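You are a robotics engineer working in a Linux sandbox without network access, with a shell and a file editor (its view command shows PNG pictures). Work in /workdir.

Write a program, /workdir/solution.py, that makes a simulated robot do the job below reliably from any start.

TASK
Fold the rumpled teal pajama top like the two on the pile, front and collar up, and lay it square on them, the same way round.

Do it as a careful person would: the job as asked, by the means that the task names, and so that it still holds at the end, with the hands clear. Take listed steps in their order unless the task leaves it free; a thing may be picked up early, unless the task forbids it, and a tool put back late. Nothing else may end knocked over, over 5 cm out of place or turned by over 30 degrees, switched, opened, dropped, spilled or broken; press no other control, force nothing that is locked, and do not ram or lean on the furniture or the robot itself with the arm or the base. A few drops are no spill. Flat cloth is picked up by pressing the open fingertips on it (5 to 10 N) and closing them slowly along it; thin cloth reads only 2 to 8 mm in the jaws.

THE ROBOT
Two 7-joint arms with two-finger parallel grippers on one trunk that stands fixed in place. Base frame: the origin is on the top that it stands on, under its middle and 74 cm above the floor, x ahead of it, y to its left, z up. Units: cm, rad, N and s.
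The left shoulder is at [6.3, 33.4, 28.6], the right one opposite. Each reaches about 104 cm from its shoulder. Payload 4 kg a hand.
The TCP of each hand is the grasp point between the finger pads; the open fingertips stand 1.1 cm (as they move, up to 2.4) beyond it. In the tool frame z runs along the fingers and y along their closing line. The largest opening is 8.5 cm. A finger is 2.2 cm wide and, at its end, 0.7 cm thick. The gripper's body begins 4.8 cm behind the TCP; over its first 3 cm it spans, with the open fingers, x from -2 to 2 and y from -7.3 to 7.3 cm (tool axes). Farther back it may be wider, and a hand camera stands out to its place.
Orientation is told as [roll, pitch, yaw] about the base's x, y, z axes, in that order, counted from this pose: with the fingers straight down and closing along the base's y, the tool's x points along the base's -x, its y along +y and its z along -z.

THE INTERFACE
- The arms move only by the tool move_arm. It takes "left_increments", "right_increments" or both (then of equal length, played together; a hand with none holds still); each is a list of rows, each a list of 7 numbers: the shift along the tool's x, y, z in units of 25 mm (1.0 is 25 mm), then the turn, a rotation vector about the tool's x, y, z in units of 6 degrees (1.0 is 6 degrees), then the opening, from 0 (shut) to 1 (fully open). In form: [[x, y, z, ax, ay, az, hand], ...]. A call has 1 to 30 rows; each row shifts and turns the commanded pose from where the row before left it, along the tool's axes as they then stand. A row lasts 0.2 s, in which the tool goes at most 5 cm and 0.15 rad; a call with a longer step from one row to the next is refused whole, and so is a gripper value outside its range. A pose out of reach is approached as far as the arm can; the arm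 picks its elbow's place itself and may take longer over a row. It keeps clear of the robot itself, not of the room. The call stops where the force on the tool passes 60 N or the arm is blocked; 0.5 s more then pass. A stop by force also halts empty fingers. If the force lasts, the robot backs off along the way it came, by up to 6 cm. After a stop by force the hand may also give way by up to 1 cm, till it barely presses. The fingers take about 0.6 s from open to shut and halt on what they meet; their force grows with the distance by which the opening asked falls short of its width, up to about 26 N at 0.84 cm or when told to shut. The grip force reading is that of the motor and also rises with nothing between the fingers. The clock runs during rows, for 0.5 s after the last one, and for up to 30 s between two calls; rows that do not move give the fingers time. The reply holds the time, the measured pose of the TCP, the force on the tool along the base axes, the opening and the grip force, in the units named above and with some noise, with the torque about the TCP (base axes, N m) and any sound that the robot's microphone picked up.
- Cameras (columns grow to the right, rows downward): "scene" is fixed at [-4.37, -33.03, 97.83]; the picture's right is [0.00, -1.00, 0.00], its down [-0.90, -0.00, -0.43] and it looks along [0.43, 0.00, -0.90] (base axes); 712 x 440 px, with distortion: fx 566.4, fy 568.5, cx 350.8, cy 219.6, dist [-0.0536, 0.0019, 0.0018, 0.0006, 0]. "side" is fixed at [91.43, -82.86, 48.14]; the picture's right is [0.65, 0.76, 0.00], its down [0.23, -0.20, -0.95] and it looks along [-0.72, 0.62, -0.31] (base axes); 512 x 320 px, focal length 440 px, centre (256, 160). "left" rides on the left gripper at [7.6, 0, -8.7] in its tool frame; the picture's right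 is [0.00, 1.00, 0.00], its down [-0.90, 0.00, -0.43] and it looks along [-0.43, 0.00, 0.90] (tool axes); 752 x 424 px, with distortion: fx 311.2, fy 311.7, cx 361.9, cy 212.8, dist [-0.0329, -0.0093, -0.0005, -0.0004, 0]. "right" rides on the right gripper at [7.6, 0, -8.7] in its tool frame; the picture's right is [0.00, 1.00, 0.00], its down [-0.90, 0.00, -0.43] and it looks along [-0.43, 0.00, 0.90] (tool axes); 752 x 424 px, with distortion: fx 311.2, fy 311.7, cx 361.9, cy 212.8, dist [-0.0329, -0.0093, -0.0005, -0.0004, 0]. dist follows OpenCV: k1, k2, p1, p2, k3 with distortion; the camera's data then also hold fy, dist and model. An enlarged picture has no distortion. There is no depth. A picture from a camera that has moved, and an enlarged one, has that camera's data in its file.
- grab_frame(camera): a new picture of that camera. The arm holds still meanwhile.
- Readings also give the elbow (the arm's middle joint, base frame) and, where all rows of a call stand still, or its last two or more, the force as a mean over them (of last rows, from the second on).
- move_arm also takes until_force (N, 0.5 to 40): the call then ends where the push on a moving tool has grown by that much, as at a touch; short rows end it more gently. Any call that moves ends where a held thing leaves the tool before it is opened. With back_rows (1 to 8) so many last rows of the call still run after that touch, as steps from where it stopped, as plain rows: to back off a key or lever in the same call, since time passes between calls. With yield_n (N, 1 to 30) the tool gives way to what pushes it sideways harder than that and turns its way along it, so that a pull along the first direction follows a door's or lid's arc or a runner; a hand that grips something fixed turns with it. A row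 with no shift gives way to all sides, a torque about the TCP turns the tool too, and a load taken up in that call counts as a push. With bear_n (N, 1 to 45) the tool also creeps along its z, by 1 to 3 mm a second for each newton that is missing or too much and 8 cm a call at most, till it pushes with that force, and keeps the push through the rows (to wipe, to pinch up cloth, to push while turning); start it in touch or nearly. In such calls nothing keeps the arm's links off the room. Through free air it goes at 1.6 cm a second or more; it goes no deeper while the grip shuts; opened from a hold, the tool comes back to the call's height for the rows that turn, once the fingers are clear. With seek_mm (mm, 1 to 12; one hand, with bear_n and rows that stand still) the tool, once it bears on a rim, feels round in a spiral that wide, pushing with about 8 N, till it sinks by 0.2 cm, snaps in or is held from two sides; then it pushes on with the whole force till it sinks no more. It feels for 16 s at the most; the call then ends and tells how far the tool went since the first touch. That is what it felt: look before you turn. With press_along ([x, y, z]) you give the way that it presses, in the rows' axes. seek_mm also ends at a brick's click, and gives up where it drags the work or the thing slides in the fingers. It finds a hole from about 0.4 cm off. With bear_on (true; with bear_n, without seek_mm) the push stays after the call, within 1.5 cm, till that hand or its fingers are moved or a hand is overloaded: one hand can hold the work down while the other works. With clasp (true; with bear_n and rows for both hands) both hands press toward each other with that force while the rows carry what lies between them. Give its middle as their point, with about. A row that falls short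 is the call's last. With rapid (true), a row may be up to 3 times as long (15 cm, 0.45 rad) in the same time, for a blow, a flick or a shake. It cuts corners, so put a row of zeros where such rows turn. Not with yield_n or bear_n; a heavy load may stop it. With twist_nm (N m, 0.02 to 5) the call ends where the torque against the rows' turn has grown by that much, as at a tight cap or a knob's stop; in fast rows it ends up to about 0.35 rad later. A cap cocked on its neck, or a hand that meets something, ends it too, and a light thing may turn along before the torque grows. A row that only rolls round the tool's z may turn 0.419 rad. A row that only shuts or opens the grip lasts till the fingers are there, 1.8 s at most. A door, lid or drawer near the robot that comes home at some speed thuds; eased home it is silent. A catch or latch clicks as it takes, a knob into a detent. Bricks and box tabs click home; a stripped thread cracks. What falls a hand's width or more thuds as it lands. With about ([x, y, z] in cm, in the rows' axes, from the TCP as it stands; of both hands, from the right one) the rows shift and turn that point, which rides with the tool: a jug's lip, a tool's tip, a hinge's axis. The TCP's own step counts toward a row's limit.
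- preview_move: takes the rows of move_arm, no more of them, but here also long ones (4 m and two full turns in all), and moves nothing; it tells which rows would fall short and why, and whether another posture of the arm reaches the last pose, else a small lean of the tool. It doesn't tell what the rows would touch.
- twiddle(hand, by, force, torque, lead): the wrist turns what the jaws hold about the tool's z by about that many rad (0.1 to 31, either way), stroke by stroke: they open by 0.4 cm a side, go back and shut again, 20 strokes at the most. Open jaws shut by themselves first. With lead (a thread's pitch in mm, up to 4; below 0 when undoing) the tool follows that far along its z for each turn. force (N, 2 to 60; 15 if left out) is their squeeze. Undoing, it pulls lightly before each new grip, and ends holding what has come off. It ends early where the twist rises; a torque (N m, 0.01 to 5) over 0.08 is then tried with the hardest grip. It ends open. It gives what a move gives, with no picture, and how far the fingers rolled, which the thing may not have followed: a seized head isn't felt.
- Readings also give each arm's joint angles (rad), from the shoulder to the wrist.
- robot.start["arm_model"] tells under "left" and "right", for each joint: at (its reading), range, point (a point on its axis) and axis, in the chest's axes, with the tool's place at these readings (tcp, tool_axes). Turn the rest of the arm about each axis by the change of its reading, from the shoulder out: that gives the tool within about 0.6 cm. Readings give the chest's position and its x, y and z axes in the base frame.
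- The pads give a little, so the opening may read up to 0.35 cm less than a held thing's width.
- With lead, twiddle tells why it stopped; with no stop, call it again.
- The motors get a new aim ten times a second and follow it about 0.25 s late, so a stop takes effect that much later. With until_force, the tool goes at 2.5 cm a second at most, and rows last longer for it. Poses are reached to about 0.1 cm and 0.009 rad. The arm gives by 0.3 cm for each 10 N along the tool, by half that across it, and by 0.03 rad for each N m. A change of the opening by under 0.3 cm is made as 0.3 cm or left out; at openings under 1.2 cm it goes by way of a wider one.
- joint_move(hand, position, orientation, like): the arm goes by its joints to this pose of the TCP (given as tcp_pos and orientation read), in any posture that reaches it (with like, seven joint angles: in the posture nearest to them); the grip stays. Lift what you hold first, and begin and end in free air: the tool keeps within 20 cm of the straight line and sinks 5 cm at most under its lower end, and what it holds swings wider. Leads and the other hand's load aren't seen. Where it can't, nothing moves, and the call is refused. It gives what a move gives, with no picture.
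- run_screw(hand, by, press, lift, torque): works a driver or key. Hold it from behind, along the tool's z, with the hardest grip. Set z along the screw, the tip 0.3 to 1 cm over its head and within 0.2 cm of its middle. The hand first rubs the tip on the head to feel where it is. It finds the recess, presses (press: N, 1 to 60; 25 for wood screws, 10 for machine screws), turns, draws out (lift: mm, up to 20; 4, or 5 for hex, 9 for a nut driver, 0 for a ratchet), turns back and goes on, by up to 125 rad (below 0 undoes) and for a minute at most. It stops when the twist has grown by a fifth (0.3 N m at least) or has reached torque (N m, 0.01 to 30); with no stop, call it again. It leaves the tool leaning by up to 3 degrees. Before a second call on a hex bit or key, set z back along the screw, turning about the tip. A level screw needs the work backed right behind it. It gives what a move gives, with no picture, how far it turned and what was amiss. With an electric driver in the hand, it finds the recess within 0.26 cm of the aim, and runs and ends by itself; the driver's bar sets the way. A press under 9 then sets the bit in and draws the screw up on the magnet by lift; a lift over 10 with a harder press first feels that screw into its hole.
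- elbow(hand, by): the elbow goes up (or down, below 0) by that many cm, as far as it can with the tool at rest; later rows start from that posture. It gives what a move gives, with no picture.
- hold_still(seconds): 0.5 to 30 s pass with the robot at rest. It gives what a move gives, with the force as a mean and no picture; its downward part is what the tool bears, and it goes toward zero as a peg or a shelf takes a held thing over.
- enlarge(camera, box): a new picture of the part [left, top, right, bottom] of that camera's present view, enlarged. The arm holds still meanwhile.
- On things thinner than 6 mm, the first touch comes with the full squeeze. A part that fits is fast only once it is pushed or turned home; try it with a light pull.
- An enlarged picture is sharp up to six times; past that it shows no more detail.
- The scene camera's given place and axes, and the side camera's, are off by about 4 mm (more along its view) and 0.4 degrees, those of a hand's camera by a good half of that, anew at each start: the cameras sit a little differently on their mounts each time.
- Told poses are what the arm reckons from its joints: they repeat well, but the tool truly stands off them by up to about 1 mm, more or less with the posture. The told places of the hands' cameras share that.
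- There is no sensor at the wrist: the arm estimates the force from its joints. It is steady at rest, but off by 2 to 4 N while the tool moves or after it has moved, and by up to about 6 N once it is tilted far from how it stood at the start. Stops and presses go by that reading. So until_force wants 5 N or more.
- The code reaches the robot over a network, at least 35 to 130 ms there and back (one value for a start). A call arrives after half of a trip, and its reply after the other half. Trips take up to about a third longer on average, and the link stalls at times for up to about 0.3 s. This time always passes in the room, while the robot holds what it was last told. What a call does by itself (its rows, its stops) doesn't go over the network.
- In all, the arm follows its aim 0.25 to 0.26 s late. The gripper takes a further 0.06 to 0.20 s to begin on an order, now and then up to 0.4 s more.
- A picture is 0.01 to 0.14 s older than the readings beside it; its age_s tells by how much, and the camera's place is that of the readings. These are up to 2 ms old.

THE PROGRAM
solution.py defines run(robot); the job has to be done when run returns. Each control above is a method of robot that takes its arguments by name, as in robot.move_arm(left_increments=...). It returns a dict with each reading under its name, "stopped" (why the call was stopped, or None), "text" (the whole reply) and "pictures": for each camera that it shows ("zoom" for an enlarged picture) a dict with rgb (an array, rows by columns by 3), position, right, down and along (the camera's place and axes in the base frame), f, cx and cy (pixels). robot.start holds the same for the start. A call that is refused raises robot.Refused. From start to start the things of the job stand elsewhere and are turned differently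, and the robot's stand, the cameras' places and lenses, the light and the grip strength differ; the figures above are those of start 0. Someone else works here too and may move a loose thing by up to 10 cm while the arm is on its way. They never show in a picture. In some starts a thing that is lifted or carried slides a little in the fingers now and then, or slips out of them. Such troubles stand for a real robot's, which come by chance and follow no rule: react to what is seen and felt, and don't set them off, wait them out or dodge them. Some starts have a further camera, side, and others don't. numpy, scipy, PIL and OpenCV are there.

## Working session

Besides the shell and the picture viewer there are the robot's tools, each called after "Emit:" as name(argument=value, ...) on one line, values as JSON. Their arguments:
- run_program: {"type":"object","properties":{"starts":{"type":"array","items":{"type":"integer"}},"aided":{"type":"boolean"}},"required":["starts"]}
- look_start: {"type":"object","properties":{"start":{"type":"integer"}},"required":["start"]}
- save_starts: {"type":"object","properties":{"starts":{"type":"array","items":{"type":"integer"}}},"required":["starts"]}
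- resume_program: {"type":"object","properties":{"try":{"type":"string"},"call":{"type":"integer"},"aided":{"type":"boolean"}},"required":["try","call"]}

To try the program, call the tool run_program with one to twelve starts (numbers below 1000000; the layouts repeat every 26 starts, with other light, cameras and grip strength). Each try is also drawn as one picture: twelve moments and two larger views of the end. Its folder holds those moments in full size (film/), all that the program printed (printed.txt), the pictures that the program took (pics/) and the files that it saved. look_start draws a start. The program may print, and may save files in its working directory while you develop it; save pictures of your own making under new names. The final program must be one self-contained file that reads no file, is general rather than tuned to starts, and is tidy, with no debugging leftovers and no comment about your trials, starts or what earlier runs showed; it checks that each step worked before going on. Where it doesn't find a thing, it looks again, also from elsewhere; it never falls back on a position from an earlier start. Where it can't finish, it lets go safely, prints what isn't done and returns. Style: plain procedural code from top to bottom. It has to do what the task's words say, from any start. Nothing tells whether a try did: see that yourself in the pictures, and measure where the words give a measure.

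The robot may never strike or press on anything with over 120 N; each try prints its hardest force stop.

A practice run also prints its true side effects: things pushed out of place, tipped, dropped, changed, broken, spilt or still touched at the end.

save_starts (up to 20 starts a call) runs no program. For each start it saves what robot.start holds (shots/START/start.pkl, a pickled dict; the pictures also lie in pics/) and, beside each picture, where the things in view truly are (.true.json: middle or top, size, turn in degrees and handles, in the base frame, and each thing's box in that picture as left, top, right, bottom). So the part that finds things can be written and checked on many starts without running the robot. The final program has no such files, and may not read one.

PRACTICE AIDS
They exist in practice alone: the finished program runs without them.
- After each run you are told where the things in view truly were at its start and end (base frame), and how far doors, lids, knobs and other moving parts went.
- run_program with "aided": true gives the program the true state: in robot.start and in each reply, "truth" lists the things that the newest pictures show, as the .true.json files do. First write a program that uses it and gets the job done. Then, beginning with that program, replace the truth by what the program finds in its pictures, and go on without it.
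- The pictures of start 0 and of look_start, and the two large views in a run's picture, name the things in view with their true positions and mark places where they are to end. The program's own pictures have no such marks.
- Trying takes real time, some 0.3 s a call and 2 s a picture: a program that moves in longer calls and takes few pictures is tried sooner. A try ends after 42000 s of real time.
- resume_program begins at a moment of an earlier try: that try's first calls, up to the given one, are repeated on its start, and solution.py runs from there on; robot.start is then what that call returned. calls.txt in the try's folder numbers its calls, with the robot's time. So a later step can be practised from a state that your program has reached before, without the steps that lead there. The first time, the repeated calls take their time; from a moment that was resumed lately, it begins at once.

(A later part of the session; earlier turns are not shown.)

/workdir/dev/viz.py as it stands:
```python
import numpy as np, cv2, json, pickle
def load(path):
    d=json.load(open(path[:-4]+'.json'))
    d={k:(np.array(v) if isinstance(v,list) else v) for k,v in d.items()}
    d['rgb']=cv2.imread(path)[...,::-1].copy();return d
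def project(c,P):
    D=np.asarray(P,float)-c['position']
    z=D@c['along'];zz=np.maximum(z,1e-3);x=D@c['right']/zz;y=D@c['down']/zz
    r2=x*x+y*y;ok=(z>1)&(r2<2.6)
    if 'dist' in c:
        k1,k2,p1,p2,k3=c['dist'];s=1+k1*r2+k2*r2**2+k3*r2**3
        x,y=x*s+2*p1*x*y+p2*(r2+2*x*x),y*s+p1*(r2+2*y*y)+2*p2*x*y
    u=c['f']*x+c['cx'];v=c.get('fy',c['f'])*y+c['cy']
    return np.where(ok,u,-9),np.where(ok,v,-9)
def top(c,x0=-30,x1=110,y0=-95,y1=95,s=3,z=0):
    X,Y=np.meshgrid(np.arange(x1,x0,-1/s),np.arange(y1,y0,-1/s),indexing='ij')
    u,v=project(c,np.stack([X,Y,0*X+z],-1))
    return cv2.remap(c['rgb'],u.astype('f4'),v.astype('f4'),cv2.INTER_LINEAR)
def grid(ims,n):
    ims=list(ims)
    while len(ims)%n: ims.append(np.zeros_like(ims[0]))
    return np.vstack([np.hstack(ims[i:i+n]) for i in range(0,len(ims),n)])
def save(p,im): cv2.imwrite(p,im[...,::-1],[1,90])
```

```bash
cd /workdir/dev; cat plan.py
```

```text
from act import *
#---
HALF = [(15.4, 0), (16, 24), (20, 24), (21.5, 32), (14, 38.8), (5.3, 42.5), (0, 41.4)]
FLAT = np.vstack([line(np.vstack([HALF, np.multiply(HALF[::-1], [-1, 1]), HALF[:1]]), 7), [(a, b) for a in (-6, 6) for b in (10, 20, 30)]])
HEM_GRIP, COLLAR_GRIP, FOLD_LINE, CROSS_LINE, STACK_MIDDLE = 13.6, 6.7, 9.6, 18, 6.3
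AXLE, RUN_IN, CLIMB = 6.5, 6, 9


def set_pile(rig, pile):
    """Notes the pile's place, and how far each cell is from it, from the robot's feet and from the table's edge."""
    rig.pile = pile
    rig.off_pile = distance(paint(at(pile, box(*FOLDED))))
    feet = np.min([norm(GRID - foot, axis=2) for foot in FEET], 0) - 5
    rig.clear = np.minimum(rig.off_pile, feet)
    rig.floor = np.minimum(-distance(rig.table), feet)
    rig.room = np.minimum(rig.floor, rig.off_pile)
    rig.finger_room = np.minimum(rig.clear - 2.3, rig.floor - 0.7)


def shortfall(field, points, margin):
    return np.maximum(margin - sample(field, points), 0).max(-1)


def over_feet(frames, middle, size):
    """How deep the robot's feet would stand in a rectangle of each frame."""
    away = np.array(FEET) - at(frames, [0, middle])[..., None, :]
    across, along = (abs(np.sum(away * way(frames[..., None, 2] - turn), -1)) for turn in (90, 0))
    return np.maximum(np.minimum(size[0] / 2 - across, size[1] / 2 - along) + 4.5, 0).max(-1)


@lru_cache(maxsize=None)
def reach_map(hand, z):
    cells = GRID[4::9, 4::9]
    points = np.column_stack([cells.reshape(-1, 2), np.full(cells.size // 2, z)])
    cost = np.min([lean @ lean / 2000 + arm_shape(hand, points, lean[None])[0] for lean in LEANS[::5]], 0)
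    return cv2.resize(cost.reshape(cells.shape[:2]), (9 * cells.shape[1], 9 * cells.shape[0]))


def reach(hand, points, z=1):
    """How hard it is for a hand to be at these points."""
    return sample(reach_map(hand, z), points)


def places(rig):
    """Frames all over the free part of the table."""
    cells = GRID[::9, ::9][rig.room[::9, ::9] > 0]
    cells = cells[(np.minimum(reach("left", cells), reach("right", cells)) < 6) & (cells[:, 0] > 0)]
    return np.array([[*cell, heading] for heading in range(-180, 180, 10) for cell in cells])


def cheapest(frames, rough, exact):
    """The best frame and its cost: the roughly best few of each heading are nudged into place and given their exact cost."""
    costs = rough(frames)
    order = np.argsort(costs)
    short = np.concatenate([order[frames[order, 2] == heading][[0, 12]] for heading in np.unique(frames[:, 2])])
    nudges = np.mgrid[-3:4, -3:4, -3:4].reshape(3, -1).T * [0.6, 0.6, 1.5]
    best = [frame + nudges[np.argmin(rough(frame + nudges))] for frame in frames[short[np.argsort(costs[short])][:24]]]
    return min(((exact(frame), frame) for frame in best), key=lambda pair: pair[0])


def lay_paths(starts, frame, across, hang):
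    """For each hand the points [x, y, z, part of the turn made] that lift the cloth, hang it and draw it out; and the turn."""
    middle, top = np.mean(list(starts.values()), 0), at(frame, [0, hang + RUN_IN - 2])
    before = {hand: starts[hand] - middle for hand in starts}
    after = {hand: at(frame, [across[hand], 0]) - frame[:2] for hand in starts}
    turn = nearest(angle(after["left"]), 90, 360) - nearest(angle(before["left"]), 90, 360) if len(starts) == 2 else 0
    paths = {}
    for hand in starts:
        paths[hand] = []
        for part, rise in ((0, 0), (0.3, 0.55), (0.65, 0.95), (1, 1), (1, 1.002), (1, 1)):
            offset = way(angle(before[hand]) + part * turn) * (norm(before[hand]) * (1 - part) + norm(after[hand]) * part)
            paths[hand].append([*(middle + (top - middle) * part + offset), 12 + (hang - 12) * rise, part])
        paths[hand] += [[*at(frame, [across[hand], b]), z, 1] for b, z in ((hang - 7.6, hang - 9), (3.4, 3), (0, 1))]
    return {hand: np.array(path) for hand, path in paths.items()}, turn


def grip_points(grips):
    return {hand: np.array([*(edge + into), 0.2, angle(into) + 90]) for hand, (edge, into) in grips.items()}


def lay_effort(grips, frame, across, hang):
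    paths, _ = lay_paths({hand: grip[0] for hand, grip in grips.items()}, frame, across, hang)
    return sum(choose_leans({hand: path[k] for hand, path in paths.items()})[1] for k in (1, 2, 3, 7, 8))


def lay_cost(rig, frames, across, hang):
    """A rough cost of drawing the cloth out to each of the frames."""
    cost = sum(reach(h, at(frames, [a, 0])) + reach(h, at(frames, [a, hang + RUN_IN - 2]), hang) for h, a in across.items())
    if len(across) == 2:
        cost += np.maximum(-np.sign(across["right"]) * way(frames[:, 2])[:, 0] - 0.1, 0) * 6
    hanging = at(frames[:, None], [[a, hang + RUN_IN - 2] for a in (-8, 0, 8)])
    cost += shortfall(rig.clear, at(frames[:, None], [[a, b] for a in across.values() for b in (2, -2)]), 3)
    return cost + 0.15 * shortfall(rig.room, hanging, 2) + np.maximum(12 - hanging[:, 1, 0], 0)


def plan_lay(rig, grips, across, hang, shape, later):
    """Where to draw the cloth out so that its likely shape has room and the two points `later` are within reach; and the cost."""
    def rough(frames):
        length = shape[:, 1].max()
        cost = 0.5 * shortfall(rig.room, at(frames[:, None], shape), 4) + 0.5 * shortfall(rig.room, at(frames[:, None], later), 6)
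        cost += np.minimum(*(reach(h, at(frames, later[0])) + reach(OTHER[h], at(frames, later[1])) for h in HANDS))
        return cost + over_feet(frames, length / 2, (16, length)) + lay_cost(rig, frames, across, hang)
    return cheapest(places(rig), rough, lambda frame: rough(frame[None])[0] + lay_effort(grips, frame, across, hang))


def share(grips, ends=()):
    """The cost and the order of hands with which two grips are best taken, and carried to their ends."""
    def cost(hands):
        taking = choose_leans(grip_points(dict(zip(hands, grips))), level=True)[1]
        return taking + sum(choose_leans(dict(zip(hands, pair)))[1] for pair in ends)
    return min((cost(hands), hands) for hands in (HANDS, HANDS[::-1]))


def fold_effort(frame):
    """How hard the two side folds are on the arms with the top lying flat at a frame."""
    cost = 0
    for side in (1, -1):
        grips = [(at(frame, [side * a, b]), way(frame[2] + side * 90)) for a, b in ((15.4, 2.2), (20, 30))]
        cost += share(grips, [[np.array([*at(frame, [side * a, b]), 2]) for a, b in ((2, 2.2), (-1, 30.5))]])[0]
    return cost


def cross_room(rig, frames, pull):
    """How short of room the last fold is at each frame, if the cloth is first pulled that far by its collar."""
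    fingers = at(frames[:, None], [(side * COLLAR_GRIP, b + pull) for b in (-5, -9, 40) for side in (1, -1)])
    return shortfall(rig.clear, fingers, 3) + 0.3 * shortfall(rig.floor, fingers[:, :2], 1) + pull / 20


def plan_cross(rig, frame):
    """The cost of the last fold, and how far to pull the cloth before it."""
    grips = [(at(frame, [side * COLLAR_GRIP, 42]), -way(frame[2])) for side in (1, -1)]
    plans = []
    for pull in range(0, 21, 4):
        room = cross_room(rig, frame[None], pull)[0]
        if not plans or room < min(plans)[0]:
            over = [[np.array([*at(frame, [side * COLLAR_GRIP, b + pull]), z]) for side in (1, -1)] for b, z in ((39, 2), (18, 16), (-6, 2))]
            plans.append((room + 0.5 * share(grips, over)[0], pull))
    return min(plans)


def fold_room(rig, frames):
    """How far the flat top at each frame, or the fingers that take its edges, would be short of room."""
    fingers = at(frames[:, None], [(s * a, b) for s in (1, -1) for a, b in ((16, 2.2), (20, 30), (COLLAR_GRIP, 42.3), (HEM_GRIP, -1))])
    cloth = at(frames[:, None], FLAT)
    cost = shortfall(rig.room, cloth[:, abs(FLAT[:, 0]) < 17], 0.5) + 0.1 * shortfall(rig.room, cloth, 5) + over_feet(frames, 20, (30, 40))
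    for failed in rig.avoided:
        cost += 1.5 * (norm(frames[:, :2] - failed[:2], axis=1) + abs(nearest(frames[:, 2] - failed[2], 0, 360)) / 4 < 10)
    return cost + shortfall(rig.finger_room, fingers, 0) + 0.2 * shortfall(rig.finger_room, fingers, 3)


def stack_at(frame, pull):
    return np.array([*at(frame, [0, STACK_MIDDLE + pull]), frame[2] + 180])


def half_extent(size, edge):
    return size[1] / 2 if edge == 180 else size[0] / 2


def path_effort(hand, points, z):
    """How far the arm is past its limits at worst along a path, on which its lean can change only gradually."""
    worst, lean = 0, None
    for point in line(points, 6):
        excess = arm_shape(hand, np.array([*point, z]), LEANS)[0]
        jump = 0 if lean is None else np.maximum(norm(LEANS - lean, axis=1) - 14, 0)
        best = np.argmin(excess + jump + np.sum(LEANS**2, 1) / 2000)
        worst, lean = max(worst, excess[best]), LEANS[best]
    return worst


def tow_route(rig, stack, goal, edge, climbing):
    """The cheapest way to tow the folded top by the middle of one edge: its cost, the hand and the poses of the axle.

    Towed cloth trails like a cart with its axle behind its middle, so a route is made of turns about that axle and straight runs."""
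    lead, aim = stack[2] + edge, goal[2] + edge
    first, last = stack[:2] - AXLE * way(lead), goal[:2] - AXLE * way(aim)
    half = half_extent(FOLDED, edge)
    size = (2 * half_extent(FOLDED[::-1], edge), 2 * half)
    runs = np.repeat([2 * half + 8, 2 * half, 1.2 * half, 0.5 * half, 1], 81)
    turning = last - runs[:, None] * way(aim)
    via = (first + turning) / 2 + np.tile(np.mgrid[-4:5, -4:5].reshape(2, -1).T * 7.0, (5, 1))
    out = nearest(angle(via - first), lead, 360)
    on = nearest(angle(turning - via), out, 360)
    end = nearest(aim, on, 360)
    keys = [(first, lead), (first, out), (via, out), (via, on), (turning, on), (turning, end), (last, end)]
    keys = np.stack([np.column_stack([np.broadcast_to(p, via.shape), np.broadcast_to(h, len(via))]) for p, h in keys], 1)
    poses = np.concatenate([np.linspace(keys[:, k], keys[:, k + 1], 7, axis=1)[:, 1:] for k in range(6)], 1)
    cloth = at(poses[:, :, None], line(box(*size), 12) + [0, AXLE])
    steps = np.diff(keys, axis=1)
    cost = (0.3 * shortfall(rig.floor, cloth, 0) + over_feet(poses, AXLE, size) ** 2 / 2).max(1)
    cost += abs(steps[..., 2]).sum(1) / 130 + norm(steps[..., :2], axis=2).sum(1) / 100
    cost += 0.5 * shortfall(rig.off_pile, cloth[:, :30] if climbing else cloth, 0).max(1)
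    cost += climbing * abs(steps[:, 4, 2]) * np.exp(-runs / 15) / 12 + (0 if edge == 180 else 1)
    hitch = at(poses, [0, AXLE + half - 2])
    plans = []
    for hand in HANDS:
        round_the_back = abs(np.diff(angle(hitch - SHOULDER[hand][:2]))).max(1) > 180
        costs = cost + reach(hand, hitch).max(1) + 20 * round_the_back
        best = np.argmin(costs)
        plans.append((costs[best] + path_effort(hand, hitch[best, ::5], 5), hand, keys[best]))
    return min(plans, key=lambda plan: plan[0])


def plan_tow(rig, stack):
    """The cost of getting the folded top onto the pile, and the first tow of it: the hand, the edge and the route."""
    plans = []
    for edge in (180, 90, -90):
        stage = np.array([*(rig.pile[:2] - (2 * half_extent(FOLDED, edge) + 4) * way(rig.pile[2] + edge)), rig.pile[2]])
        if edge != 180 and sample(rig.floor, stage[None, :2])[0] < 5:
            continue
        cost, hand, route = tow_route(rig, stack, rig.pile, edge, True)
        plans.append((cost, hand, edge, route))
        if min(plan[0] for plan in plans) > 3.5:
            rest = tow_route(rig, stage, rig.pile, edge, True)[0] + 0.7
            for other in (180, 90, -90):
                cost, hand, route = tow_route(rig, stack, stage, other, False)
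                plans.append((cost + rest, hand, other, route))
    return min(plans, key=lambda plan: plan[0])


def work_cost(rig, frame):
    cross, pull = plan_cross(rig, frame)
    return 2 * fold_room(rig, frame[None])[0] + 0.5 * fold_effort(frame) + cross + 0.5 * plan_tow(rig, stack_at(frame, pull))[0]


def plan_work(rig, grips, across):
    """Where to lay the top out by its hem so that it can be folded and towed to the pile; and the cost."""
    def hems(frames):
        return np.column_stack([at(frames, [0, -2.3]), frames[:, 2]])

    def rough(frames):
        flats = hems(frames)
        cost = 2 * fold_room(rig, flats) + np.min([cross_room(rig, flats, pull) for pull in (0, 8, 16)], 0)
        for a, b in (((15, 2), (20, 30)), ((-15, 2), (-20, 30)), ((-7, 41), (7, 41))):
            cost += 0.5 * np.minimum(*(reach(h, at(flats, a)) + reach(OTHER[h], at(flats, b)) for h in HANDS))
        return cost + 0.5 * lay_cost(rig, frames, across, 43) + abs(nearest(frames[:, 2] + 180 - rig.pile[2], 0, 360)) / 150
    return cheapest(places(rig), rough, lambda frame: work_cost(rig, hems(frame[None])[0]) + 0.5 * lay_effort(grips, frame, across, 43))
```

```bash
cd /workdir/dev; cat steps.py; cat extra.py; cat build.py
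```

```text
from plan import *
#---
LIFTS = 36


def locate_pile(rig, pictures):
    """Looks closely at the likeliest places in the pictures until one is the pile."""
    ruled_out = ~rig.table
    for _ in range(3):
        near = spot_pile(pictures, rig.table, ruled_out)
        if check_pile(rig, near):
            return True
        ruled_out = ruled_out | (norm(GRID - near, axis=2) < 18)
    return False


def check_pile(rig, near):
    for shift in (0, 8):
        pile = find_pile(snap(rig, near + shift * way(angle(near) + 90), 45), rig.table, near)
        note(rig, "pile", near, pile, rig.robot.pile)  #dbg
        if pile is not None:
            set_pile(rig, pile)
            return True
    return False


def search(rig, z=0.4):
    """Finds the top where it should be, or else anywhere on the table."""
    top = look(rig, rig.expected, z)
    for spots in (AHEAD, BEHIND):
        if top is None:
            glimpse = find_top(survey(rig, spots), rig.table, z)
            top = glimpse and look(rig, glimpse.middle, z)
    if top:
        rig.expected = top.middle
    return top


def lay(rig, grips, frame, across, hang, depth):
    """Lifts the cloth by the grips, lets it hang and draws it out on the table so that it trails along the frame."""
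    paths, turn = lay_paths({hand: point + into * depth for hand, (point, into) in grips.items()}, frame, across, hang)
    closing = frame[2] + (90 if len(grips) == 1 else 0)
    turns = {hand: nearest(closing - angle(grips[hand][1]), turn) for hand in grips}
    note(rig, "lay", {h: g[0] for h, g in grips.items()}, frame, list(across.values()), hang, "turn", np.array(list(turns.values())))  #dbg
    if not pinch(rig, grips, depth, turns):
        return False
    paths = {h: [np.array([*point[:3], rig.pose[h][3] + turns[h] * point[3], 0]) for point in paths[h]] for h in grips}
    done = carry(rig, paths, dict.fromkeys(grips, -way(frame[2])), 3.5 if depth else 0)
    rig.expected = at(frame, [0, 20]) if done else np.mean([rig.pose[hand][:2] for hand in grips], 0)
    rig.released = [rig.pose[hand][:2] for hand in grips] if done else []
    return done


def corner_grip(rig, top, corner):
    """The grip that closes across the cloth a little way in from a corner, where the fingers have room."""
    into = inward(top, corner)[0]
    points = corner + np.outer(np.arange(2.2, 6, 0.5), into)
    return points[np.argmax(sample(rig.finger_room, points) > 1.2)], way(angle(into) + 90)


def grip_edge(rig, top, start, direction):
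    """Where a line from inside the cloth leaves it, or else where the fingers run out of room."""
    points = line([start, edge_along(top, start, direction)], 0.1)
    free = points[sample(rig.finger_room, points) > 0]
    return free[-1] if len(free) else points[-1]


def taking_cost(rig, grips):
    crowded = shortfall(rig.finger_room, np.array([point for point, _ in grips.values()]), 1.5)
    return choose_leans(grip_points(grips), level=True)[1] + 0.7 * crowded


def lay_by_hem(rig, top, frame):
    """Lays the top out front down by the two ends of its hem. False if they can't be taken."""
    flip = -1 if shows_print(top, frame, WHALE) else 1
    plans = []
    for hands in (HANDS, HANDS[::-1]):
        sides = dict(zip(hands, (-HEM_GRIP, HEM_GRIP)))
        grips = {h: (grip_edge(rig, top, at(frame, [a, 9]), -way(frame[2])), way(frame[2])) for h, a in sides.items()}
        taking = taking_cost(rig, grips)
        if taking < 5:
            across = {h: flip * a * 1.02 for h, a in sides.items()}
            cost, place = plan_work(rig, grips, across)
            note(rig, "hem option", hands, flip, taking, cost, place)  #dbg
            plans.append((cost + taking, cost, grips, place, across))
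    if plans:
        _, cost, grips, place, across = min(plans, key=lambda plan: plan[0])
        rig.good_enough = max(rig.good_enough, cost + 2) + 1
        lay(rig, grips, place, across, 43, bite(rig, 2.3))
    return bool(plans)


def is_fresh(rig, point):
    return all(norm(point - old) > 12 for old in rig.released)


def far_corners(rig, top):
    return [(p, q) for p, q in combinations(corners(top), 2) if norm(p - q) > 40 and (is_fresh(rig, p) or is_fresh(rig, q))]


def sleeve_ends(top, frame):
    return [[top.rim[np.argmax(within(frame, top.rim) @ [side, 0.7])] for side in (1, -1)]]


def lay_by_ends(rig, top, pairs):
    """Stretches the top between the best of the pairs of corners and draws it out. False if none can be taken."""
    options = []
    for pair in pairs:
        for hands in (HANDS, HANDS[::-1]):
            grips = {hand: corner_grip(rig, top, p) for hand, p in zip(hands, pair)}
            taking = taking_cost(rig, grips)
            if taking < 5:
                options.append((taking - norm(pair[0] - pair[1]) + sum(15 * inward(top, p)[1] - 3 * cuff_likeness(top, p) for p in pair), grips))
    if not options:
        return False
    grips = min(options, key=lambda option: option[0])[1]
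    half = min(norm(grips["left"][0] - grips["right"][0]) + 2.5, 44.5) / 2
    shape = np.vstack([line(box(44, 4), 8), line(box(30, 32), 8) + [0, 17], [(0, 12), (0, 22)]])
    sides = [{"left": -s * half, "right": s * half} for s in (1, -1)]
    plans = [(*plan_lay(rig, grips, across, 41, shape, [(-HEM_GRIP, 33), (HEM_GRIP, 33)]), across) for across in sides]
    _, place, across = min(plans, key=lambda plan: plan[0])
    lay(rig, grips, place, across, 41, 0)
    return True


def lay_by_corner(rig, top):
    """Lifts the top by its most pointed corner and trails it out, which untwists it and brings another corner to the far end."""
    options = []
    for corner in corners(top):
        pointed = 0.5 * norm(corner - top.middle) - 25 * inward(top, corner)[1] + 8 * cuff_likeness(top, corner)
        taking, hand = min((taking_cost(rig, {hand: corner_grip(rig, top, corner)}), hand) for hand in HANDS)
        options.append((taking - pointed + 12 * (not is_fresh(rig, corner)), {hand: corner_grip(rig, top, corner)}))
    grips = sorted(options, key=lambda option: option[0])[rig.misses // 2 % len(options)][1]
    across = dict.fromkeys(grips, 0)
    shape = np.vstack([line([(-10, 46), (-10, 22), (0, 0), (10, 22), (10, 46), (-10, 46)], 7), [(0, 24), (0, 36)]])
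    _, place = plan_lay(rig, grips, across, 53, shape, [(0, -2), (0, 47)])
    lay(rig, grips, place, across, 53, 0)


def spread_out(rig):
    """Works the top until it lies flat, front down and with room to be folded. Its outline and frame, or None."""
    hem_lays = stretches = 0
    while True:
        top = search(rig)
        if top is None:
            return None
        frame = find_hem(top)
        note(rig, "STATE mid", top.middle, 0.5, "area", area(top.mask), "hem", frame, *([] if frame is None else ["misfit", misfit(top.field, HEM, frame), misfit(top.field, SHOULDERS, frame), "reach", within(frame, top.rim)[:, 0].min(), within(frame, top.rim)[:, 0].max(), "print", shows_print(top, frame, WHALE), "work", work_cost(rig, frame)]))  #dbg
        if frame is not None and lies_flat(top, frame) and not shows_print(top, frame, WHALE) and work_cost(rig, frame) < rig.good_enough:
            return top, fit(top.field, np.vstack([HEM, SHOULDERS]), frame)
        if rig.lifts_left <= 0:
            return None
        rig.lifts_left -= 1
        opening_up = stretches == 0 or stretches < 3 and area(top.mask) > 780
        if frame is not None and rig.misses < 2 and hem_lays < 3 and lay_by_hem(rig, top, frame):
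            hem_lays += 1
        elif frame is not None and rig.misses < 4 and stretches < 5 and lay_by_ends(rig, top, sleeve_ends(top, frame)):
            hem_lays, stretches = 0, stretches + (not rig.misses)
        elif opening_up and rig.misses < 3 and lay_by_ends(rig, top, far_corners(rig, top)):
            hem_lays, stretches = 0, stretches + (not rig.misses)
        else:
            lay_by_corner(rig, top)
            hem_lays = stretches = 0


def turn_over(rig, grips, ends, turns, heights, onward, depth, pull=0):
    """Takes two edges, draws them back by `pull` and brings them over in arcs to their ends [x, y, z]."""
    hands = share(grips, [ends])[1]
    if not pinch(rig, dict(zip(hands, grips)), depth, dict(zip(hands, turns))):
        return False
    paths = {}
    for hand, end, turn, height in zip(hands, ends, turns, heights):
        start = shifted(rig.pose[hand], -pull * onward, min(pull, 1.5))
        paths[hand] = [shifted(rig.pose[hand], -onward, 1)[:5], start[:5]] if pull else []
        paths[hand] += [np.array([*(start[:2] + (end[:2] - start[:2]) * (1 - np.cos(t)) / 2),
                                  start[2] + (end[2] - start[2]) * t / np.pi + height * np.sin(t), start[3] + turn * t / np.pi, 0])
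                        for t in np.linspace(0, np.pi, 8)[1:]]
    return carry(rig, paths, dict.fromkeys(hands, onward))


def fold_side(rig, top, frame, side):
    """Folds one side and its sleeve over the back, by the hem's corner and the sleeve's end."""
    over = -side * way(frame[2] - 90)
    depth = bite(rig, 2.3)
    hem = grip_edge(rig, top, at(frame, [side * 12, 2.2]), -over)
    a, b = (within(frame, top.rim) * [side, 1]).T
    tip = np.argmax(np.where(b > 20, a, 0))
    cuff = grip_edge(rig, top, at(frame, [side * 12, np.clip(b[tip] - 2, 29.5, 32)]), -over)
    most = np.clip(12 * (side * within(frame, cuff)[0] - 19.5), 0, 35)
    slant = np.clip(nearest(angle(inward(top, cuff, 2.3)[0]) - angle(over), 0, 360), -most, most)
    into = way(angle(over) + slant)
    (hem_a, hem_b), (cuff_a, cuff_b) = within(frame, np.array([hem + depth * over, cuff + depth * into])) * [side, 1]
    ends = [(2 * FOLD_LINE - hem_a, hem_b, 1.4), (max(2 * FOLD_LINE + 1 - cuff_a, -2), cuff_b + 0.5, 2)]
    ends = [np.array([*at(frame, [side * a, b]), z]) for a, b, z in ends]
    note(rig, "side", side, hem_a, hem_b, cuff_a, cuff_b, slant)  #dbg
    return turn_over(rig, [(hem, over), (cuff, into)], ends, (0, -2 * slant), (3.5, 0.6 * (cuff_a - FOLD_LINE) + 1), over, depth)


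def fold_across(rig, top, frame, pull):
    """Brings the collar end over the hem, so that the front faces up."""
    back, depth = -way(frame[2]), bite(rig, 3.4)
    edges = [grip_edge(rig, top, at(frame, [a, 35]), -back) for a in (-COLLAR_GRIP, COLLAR_GRIP)]
    ends = [np.array([*at(frame, [a, 2 * CROSS_LINE + pull + depth - b]), 1.8]) for a, b in within(frame, np.array(edges))]
    return turn_over(rig, [(edge, back) for edge in edges], ends, (0, 0), (14.5, 14.5), back, depth, pull)


def side_edge(side, folded):
    return line([(side * FOLD_LINE, 38), (side * FOLD_LINE, 1)] if side in folded else [(side * 15.9, 20), (side * 15.4, 1)])


def fold(rig, top, frame):
    """Makes the three folds, checking each. The frame of the folded top, or None."""
    folded, rig.misses = [], 0
    while rig.misses < 3:
        if len(folded) == 2:
            pull = plan_cross(rig, frame)[1]
            note(rig, "cross", pull)  #dbg
            fold_across(rig, top, frame, pull)
            if not rig.misses:
                return stack_at(frame, pull)
        else:
            side = -1 if folded else 1
            fold_side(rig, top, frame, side)
            folded += [] if rig.misses else [side]
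        top = look(rig, at(frame, [0, 21]), 0.6)
        if top is None:
            return None
        rig.expected = top.middle
        edges = [side_edge(side, folded) for side in (1, -1) if folded != [side]]
        frame = fit(top.field, np.vstack(edges + [line([(-8, 0), (8, 0)]), SHOULDERS[abs(SHOULDERS[:, 0]) < 7]]), frame)
        note(rig, "FOLDED mid", top.middle, 0.6, folded, frame, *[-sample(top.field, at(frame, side_edge(s, folded)))[::9] for s in (1, -1)])  #dbg
        if max(misfit(top.field, side_edge(side, folded), frame) for side in (1, -1)) > 1.2:
            return None
    rig.avoided.append(frame)
    rig.misses = rig.good_enough = 0
    return None


def see_stack(rig, guess):
    """The folded top's outline, frame and size, if it is there and neat; else None."""
    z = 1.2 + support(rig, guess[:2])
    top = look(rig, guess[:2], z, 45)
    if top is None:
        return None
    rig.expected = top.middle
    shape = line(box(1, 1), 0.05)
    fits = [fit_box(top, [*top.middle, guess[2] + turn], FOLDED) for turn in (0, -25, 25)]
    frame, size = min(fits, key=lambda found: misfit(top.field, shape * found[1], found[0]))
    frame[:2], size[1] = at(frame, [0, NECK_RISE / 2]), size[1] + NECK_RISE
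    sticking_out = (abs(within(frame, top.rim)) - size / 2).max()
    note(rig, "STACK mid", top.middle, z, frame, size, "out", sticking_out, "on pile", within(rig.pile, frame[:2]), nearest(frame[2] - rig.pile[2], 0, 360), rig.robot.pile)  #dbg
    neat = np.all(abs(size - FOLDED) < 2.3) and sticking_out < 1.4 and shows_print(top, frame, range(-6, -1))
    return (top, frame, size) if neat else None


def tow(rig, top, stack, size, hand, edge, route):
    """Tows the folded top by the middle of one edge along a route, holding that edge high where it climbs the pile. Its likely frame."""
    ahead, depth = way(stack[2] + edge), bite(rig, 3.2)
    hitch = AXLE + half_extent(size, edge) - depth + (1.7 if edge == 180 else 0.5)
    if not pinch(rig, {hand: (edge_along(top, stack[:2] + 5 * ahead, ahead), -ahead)}, depth, {hand: route[:, 2].max() + route[:, 2].min() - 2 * route[0, 2]}):
        return stack
    yaw = rig.pose[hand][3] - route[0, 2]
    poses = line(route * [1, 1, 0.3], 3) / [1, 1, 0.3]
    points = at(poses, [0, hitch])
    heights = np.interp(sample(rig.off_pile, points), [3.5, 14.5], [9, 2.5])
    ground, onward = support(rig, at(route[-1], [0, AXLE])), way(route[-1, 2])
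    lowering = [(0, 2.5)]
    if ground:
        lowering = [(0.055 * (CLIMB - 1) ** 2, CLIMB), (1, 5), (0, 2.5)]
        left = norm(points - points[-1], axis=1)
        heights = np.maximum(heights, np.interp(left, [8, 22, 30], [ground + CLIMB, 9, 0]))[left > lowering[0][0] + 1]
    path = [np.array([*point, z, yaw + pose[2], 0]) for point, z, pose in zip(points, heights, poses)]
    path += [np.array([*(points[-1] - short * onward), ground + z, yaw + route[-1, 2], 0]) for short, z in lowering]
    carry(rig, {hand: path}, {hand: onward}, 0)
    heading = rig.pose[hand][3] - yaw
    return np.array([*(rig.pose[hand][:2] - (hitch - AXLE + 1) * way(heading)), heading - edge])


def bring_to_pile(rig, stack):
    """Tows the folded top until it lies square on the pile."""
    for _ in range(8):
        if sample(rig.off_pile, at(stack, line(box(*FOLDED), 3))).min() > -1 and not check_pile(rig, rig.pile[:2]):
            note(rig, "pile not confirmed")  #dbg
        seen = see_stack(rig, stack)
        if seen is None:
            return False
        top, stack, size = seen
        if norm(stack[:2] - rig.pile[:2]) < 5:
            return True
        cost, hand, edge, route = plan_tow(rig, stack)
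        if abs(np.diff(route[:, 2])).sum() > 70 and norm(route[-1, :2] - route[-2, :2]) > 25 and support(rig, route[-1, :2]):
            route = route[:-1]
        note(rig, "tow", cost, hand, edge, route.ravel())  #dbg
        stack = tow(rig, top, stack, size, hand, edge, route)
    return False


def do_job(rig):
    """Returns what isn't done, or None."""
    pictures = []
    for spots in (AHEAD, BEHIND, AHEAD):
        pictures += survey(rig, spots)
        rig.table = find_table(pictures)
        if locate_pile(rig, pictures):
            break
    else:
        return "the pile was not found, so the top is not folded"
    glimpse = find_top(pictures, rig.table, 2)
    rig.expected = glimpse.middle if glimpse else rig.pile[:2]
    for _ in range(4):
        flat = spread_out(rig)
        if flat is None:
            return "the top could not be spread out, so it is not folded"
        stack = fold(rig, *flat)
        if stack is not None and bring_to_pile(rig, stack):
            return None
    return "the top does not lie neatly folded on the pile"


def run(robot):
    rig = SimpleNamespace(robot=robot, reply=robot.start, misses=0, lifts_left=LIFTS, released=[], avoided=[], good_enough=4,
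                          pose={hand: read_pose(robot.start, hand, robot.start[hand + "_finger_gap"]) for hand in HANDS})
    try:
        undone = do_job(rig)
    except robot.Refused as refusal:
        undone = f"the robot refused a move: {refusal}"
    print("Not done: " + undone if undone else "The top lies folded on the pile.")
LIFTS=13
def run(robot):
    global CLIMB
    CLIMB=(8,11)[startno()%2]
    spy=Spy(robot);_run(spy)
    if 'side' in robot.start['pictures'] and spy.pile:
        import viz
        u,v=viz.project({k:np.array(x) if isinstance(x,list) else x for k,x in robot.start['pictures']['side'].items()},np.array(spy.pile['centre']))
        try: cv2.imwrite('side.jpg',robot.enlarge(camera='side',box=[int(np.clip(u-85,0,340)),int(np.clip(v-55,0,209)),int(np.clip(u+85,170,511)),int(np.clip(v+55,110,319))])['pictures']['zoom']['rgb'][...,::-1])
        except Exception as e: print(e)
import sys,re
mode=sys.argv[1] if len(sys.argv)>1 else 'dev'
parts=[]
for n in ('core','see','act','plan','steps'):
    s=open(f'/workdir/dev/{n}.py').read()
    if '#---\n' in s: s=s.split('#---\n',1)[1]
    if mode=='final': s='\n'.join(l for l in s.split('\n') if '#dbg' not in l)
    parts.append(s.strip('\n'))
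out='\n\n\n'.join(parts)+'\n'
if mode!='final':
    out+='''

import sys; sys.path.insert(0,'/workdir/dev')
from dbg import *
_run=run
def run(robot): _run(Spy(robot))
'''
    if len(sys.argv)>2: out+=open(sys.argv[2]).read()
open('/workdir/solution.py','w').write(out);compile(out,'s','exec');print(len(out.split('\n')),'lines')
```

```bash
cd /workdir; ls; ls -d tries/* 2>/dev/null | tail -30; cat dev/dbg.py; cat dev/seq.py; cat dev/notes.sh; cat dev/ed.py; cat dev/mock.py
```

```text
dev
pics
runs
shots
solution.py
start0
import time,pickle,os
import numpy as np
from types import SimpleNamespace
np.set_printoptions(suppress=True,linewidth=200)
class Spy:
    """wraps the robot, logs calls"""
    def __init__(s,robot):
        s._r=robot;s.log=open('log.txt','a');s.start=robot.start;s.Refused=robot.Refused;s.truth=robot.start.get('truth');s.t=robot.start.get('time',0) or 0;s.n=0;s.k=0;s.pile=None;s.seen(robot.start)
    def say(s,*a): print(*a,file=s.log,flush=True)
    def seen(s,r):
        s.truth=r.get('truth') or s.truth
        for t in s.truth or []:
            if t['name'].startswith('folded') and t['centre'][2]>2: s.pile=t
    def shirt(s):
        for t in s.truth or []:
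            if t['name'].startswith('teal'): return t
    def __getattr__(s,name):
        f=getattr(s._r,name)
        def g(**kw):
            t=time.time()
            try: r=f(**kw)
            except s.Refused as e: s.say('REFUSED',name,e);raise
            s.seen(r)
            if name=='preview_move': return r
            s.k+=1
            if name in('grab_frame','enlarge'):
                s.n+=1;c=list(r['pictures'].values())[0];T=s.shirt();pickle.dump((c,T),open(f"p{s.n:02d}_{kw['camera']}.pkl",'wb'))
                s.say(f"#{s.k} pic p{s.n:02d} {kw['camera']}",*([T['own_corners'],'neck',T['neck'],'open',T['lies_open'],'top',T['top_z']] if T else []));return r
            hs=[h for h in('left','right') if h+'_increments' in kw or kw.get('hand')==h]
            n=len(kw.get(hs[0]+'_increments',[])) if hs else 0
            s.say(f"#{s.k} {name} t={r['time']:.1f} (+{r['time']-s.t:.1f}, {n} rows) real {time.time()-t:.0f}s",r['stopped'] or '');s.t=r['time']
            for h in hs: s.say('    ',h[0],r[h+'_tcp_pos'],np.degrees(r[h+'_orientation']).round(),'F',r[h+'_force'],'gap',r[h+'_finger_gap'],r[h+'_grasp_force'],'q',np.round(r[h+'_joint angles'],1))
            for l in r['text'].split('\n'):
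                if not l.startswith(('left_','right_','time','chest')) and 'joints allow a turn' not in l: s.say('     !',l[:250])
            return r
        return g
def startno(): return int(os.getcwd().split('start')[-1].split('_')[0])
import sys,glob,pickle,re
from viz import *
# usage: seq.py ncols size half runglob[:kinds] : merged pictures that precede a STATE/FOLDED/STACK note
n=int(sys.argv[1]);W=int(sys.argv[2]);H0=float(sys.argv[3]);ims=[]
def merged(C,m,H,z):
    s=W/(2*H);X,Y=np.meshgrid(m[0]+H-np.arange(W)/s,m[1]+H-np.arange(W)/s,indexing='ij');P=np.stack([X,Y,0*X+z],-1);out=np.zeros((W,W,3),'u1');best=np.zeros((W,W))
    for k,c in enumerate(C):
        u,v=project(c,P);x=(u-c['cx'])/c['f'];y=(v-c['cy'])/c['f']
        q=((u>0)&(u<750)&(v>0)&(v<422))*(1-k*.01+(y<np.interp(abs(x),[0.29,0.31,0.47,0.7],[0.6,0.12,0.12,0.4])))
        im=cv2.remap(c['rgb'],u.astype('f4'),v.astype('f4'),cv2.INTER_LINEAR);out[q>best]=im[q>best];best=np.maximum(best,q)
    return out
for g in sys.argv[4:]:
  g,_,kinds=g.partition(':');kinds=kinds or 'STATE|FOLDED|STACK|STRIP'
  for d in sorted(glob.glob('/workdir/runs/'+g.replace('_','_start'))):
    pics=[];miss=''
    for l in open(d+'/log.txt'):
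        m=re.match(r'#(\d+) pic (p\d+) (\w+)',l)
        if m: pics.append(m)
        if l.startswith('>> MISS'): miss=' M'
        k=re.match(r'>> (%s)'%kinds,l)
        if k and pics:
            D=[pickle.load(open(f'{d}/{p[2]}_{p[3]}.pkl','rb')) for p in pics[-3:]];T=D[-1][1];H=H0*(.55 if k[1]=='STACK' else 1)
            v=re.search(r'mid \[ *([-\d.]+) +([-\d.]+) *\] ([\d.]+)',l);m=np.round([float(v[1]),float(v[2])]);z=float(v[3])
            s=W/(2*H);t=merged([x[0] for x in D],m,H,z)
            if T:
                for i,p in enumerate(T['own_corners']+[T['neck']]): cv2.circle(t,(int((m[1]+H-p[1])*s),int((m[0]+H-p[0])*s)),2,[(255,0,0),(255,0,0),(255,255,0),(255,255,0),(255,0,255)][i],-1)
            cv2.putText(t,d.split('start')[1]+' #'+pics[-1][1]+' %d,%d'%tuple(m)+miss,(3,13),0,.45,(255,0,0),2 if W>250 else 1);ims.append(t);cur=(t,m,H,s)
        if l.startswith('>> lay') and 'STATE' in kinds and ims:
            t,m,H,s=cur
            for a,b in re.findall(r'array\(\[ *([-\d.]+) *, *([-\d.]+)',l): cv2.circle(t,(int((m[1]+H-float(b))*s),int((m[0]+H-float(a))*s)),6,(0,0,255),1)
        if l.startswith('>>'): pics=[];miss=miss if 'MISS' in l else ''
save('/tmp/a.jpg',grid(ims,n))
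#!/bin/bash
grep -E "${2:->>|REFUSED|!}" /workdir/runs/$1/log.txt | sed -E "s/\{'name'.*'centre': (\[[^]]*\]).*'yaw': ([-0-9.]*).*/pile \1 \2/; s/array//g; s/np.float64//g; s/([0-9]\.[0-9]{2})[0-9]+/\1/g; s/[()']//g; s/  +/ /g" | cut -c1-200
def sub(f,*pairs):
    s=open(f).read()
    for a,b in pairs:
        assert s.count(a)==1,(f,s.count(a),a)
        s=s.replace(a,b)
    open(f,'w').write(s)
def swap(f,name,text):
    import re
    s=open(f).read();m=re.search(r'^def %s\(.*?(?=\n\n\n|\n*\Z)'%name,s,re.S|re.M);assert m,name
    open(f,'w').write(s[:m.start()]+text.strip('\n')+s[m.end():])
import pickle,glob,time
import steps
from steps import *
np.set_printoptions(suppress=True,linewidth=200,precision=1)
class Fake:
    class Refused(Exception): pass
    pile=None
    def __init__(s):
        s.P={'left':np.array([30,40,35.]),'right':np.array([30,-40,35.])};s.R={h:DOWN.copy() for h in HANDS};s.g={h:8.5 for h in HANDS};s.start=s.reply();s.rows=0
    def say(s,*a): print(*a)
    def reply(s):
        r={'stopped':None,'text':''}
        for h in HANDS: r.update({h+'_tcp_pos':s.P[h],h+'_orientation':Rotation.from_matrix(s.R[h]@DOWN).as_euler('xyz'),h+'_finger_gap':max(s.g[h],.4),h+'_grasp_force':20,h+'_joint angles':[0]*7})
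        return r
    def joint_move(s,hand,position,orientation,like): s.P[hand]=np.array(position);s.R[hand]=Rotation.from_euler('xyz',orientation).as_matrix()@DOWN;return s.reply()
    def move_arm(s,**k):
        for n,rows in k.items():
            h=n.split('_')[0];assert len(rows)<=30
            for r in rows:
                assert norm(r[:3])*2.5<=5 and norm(r[3:6])*6<=8.6,r
                s.P[h]=s.P[h]+s.R[h]@r[:3]*2.5;s.R[h]=s.R[h]@Rotation.from_rotvec(np.array(r[3:6])*6,degrees=True).as_matrix();s.g[h]=r[6]*8.5
        s.rows+=len(rows);return s.reply()
T,F=pickle.load(open('/workdir/dev/worlds.pkl','rb'))[1]
robot=Fake();rig=SimpleNamespace(robot=robot,reply=robot.start,misses=0,released=[],avoided=[],stretches=0,good_enough=4,table=T,pose={h:read_pose(robot.start,h,8.5) for h in HANDS});set_pile(rig,F)
def top_of(f,z=.4): return find_top([pickle.load(open(glob.glob('/workdir/runs/'+f)[0],'rb'))[0]],T,z)
def timed(name,f,*a):
    t=time.time();robot.rows=0;r=f(rig,*a);print('==',name,r,'%.1fs'%(time.time()-t),robot.rows,'rows');return r
if __name__=='__main__':
    timed('corner',lay_by_corner,top_of('017_start1/p06*') or top_of('017_start1/p05*'))
    rig.released=[];t=top_of('009_start1/p01*');timed('ends',lay_by_ends,t,far_corners(rig,t))
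    t=top_of('009_start18/p02*');timed('hem',lay_by_hem,t,find_hem(t));timed('sleeves',lay_by_ends,t,sleeve_ends(t,find_hem(t)))
    t=top_of('010_start18/p03*');fr=find_hem(t)
    for s in (1,-1): timed('side',fold_side,t,fr,s)
    for p in (0,8): timed('cross',fold_across,t,fr,p);print(within(fr,rig.pose['left'][:2]))
    steps.look=lambda *a:top_of('015_start18/p02*',1.5)
    t,S,size=see_stack(rig,stack_at(fr,0));c,h,e,route=plan_tow(rig,S);timed('tow',tow,t,S,size,h,e,route);print(F,within(F,rig.pose[h][:2]))
    robot.grab_frame=lambda camera:{'pictures':{camera:None}};timed('snap',snap,np.array([-14,-7.]));print(rig.pose)
```

```bash
cd /workdir/dev; ls ../runs | tr '\n' ' '; python3 -c "
import glob,cv2
from viz import *
ims=[cv2.resize(cv2.imread(f),(512,330))[...,::-1].copy() for f in sorted(glob.glob('/workdir/runs/023_*/side.jpg'))]
print(sorted(glob.glob('/workdir/runs/023_*/side.jpg')))
save('/tmp/b.jpg',grid(ims,3))"; python3 seq.py 5 330 30 '021_*:FOLDED|STACK'
```

```text
003_start0 004_start1 004_start13 004_start3 004_start7 005_start0 005_start1 005_start15 005_start2 005_start24 005_start6 006_start1 006_start11 006_start13 006_start18 006_start21 006_start22 006_start27 006_start29 006_start3 006_start33 006_start7 006_start8 007_start11 008_start11 009_start1 009_start11 009_start13 009_start18 009_start21 009_start22 009_start27 009_start29 009_start3 009_start33 009_start7 009_start8 010_start18 011_start18 012_start18 013_start18 014_start18 015_start18 016_start18 017_start0 017_start1 017_start10 017_start14 017_start15 017_start2 017_start23 017_start24 017_start25 017_start4 017_start5 017_start6 018_start18 019_start18 020_start0 020_start1 020_start15 020_start4 021_start0 021_start1 021_start10 021_start14 021_start15 021_start2 021_start23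 021_start24 021_start25 021_start4 021_start5 021_start6 022_start24 023_start52 023_start54 023_start55 023_start57 023_start58 023_start59 023_start64 023_start68 023_start69 023_start71 023_start75 023_start76 ['/workdir/runs/023_start52/side.jpg', '/workdir/runs/023_start54/side.jpg', '/workdir/runs/023_start55/side.jpg', '/workdir/runs/023_start57/side.jpg', '/workdir/runs/023_start58/side.jpg', '/workdir/runs/023_start59/side.jpg', '/workdir/runs/023_start64/side.jpg', '/workdir/runs/023_start68/side.jpg', '/workdir/runs/023_start69/side.jpg', '/workdir/runs/023_start71/side.jpg', '/workdir/runs/023_start75/side.jpg', '/workdir/runs/023_start76/side.jpg']
```

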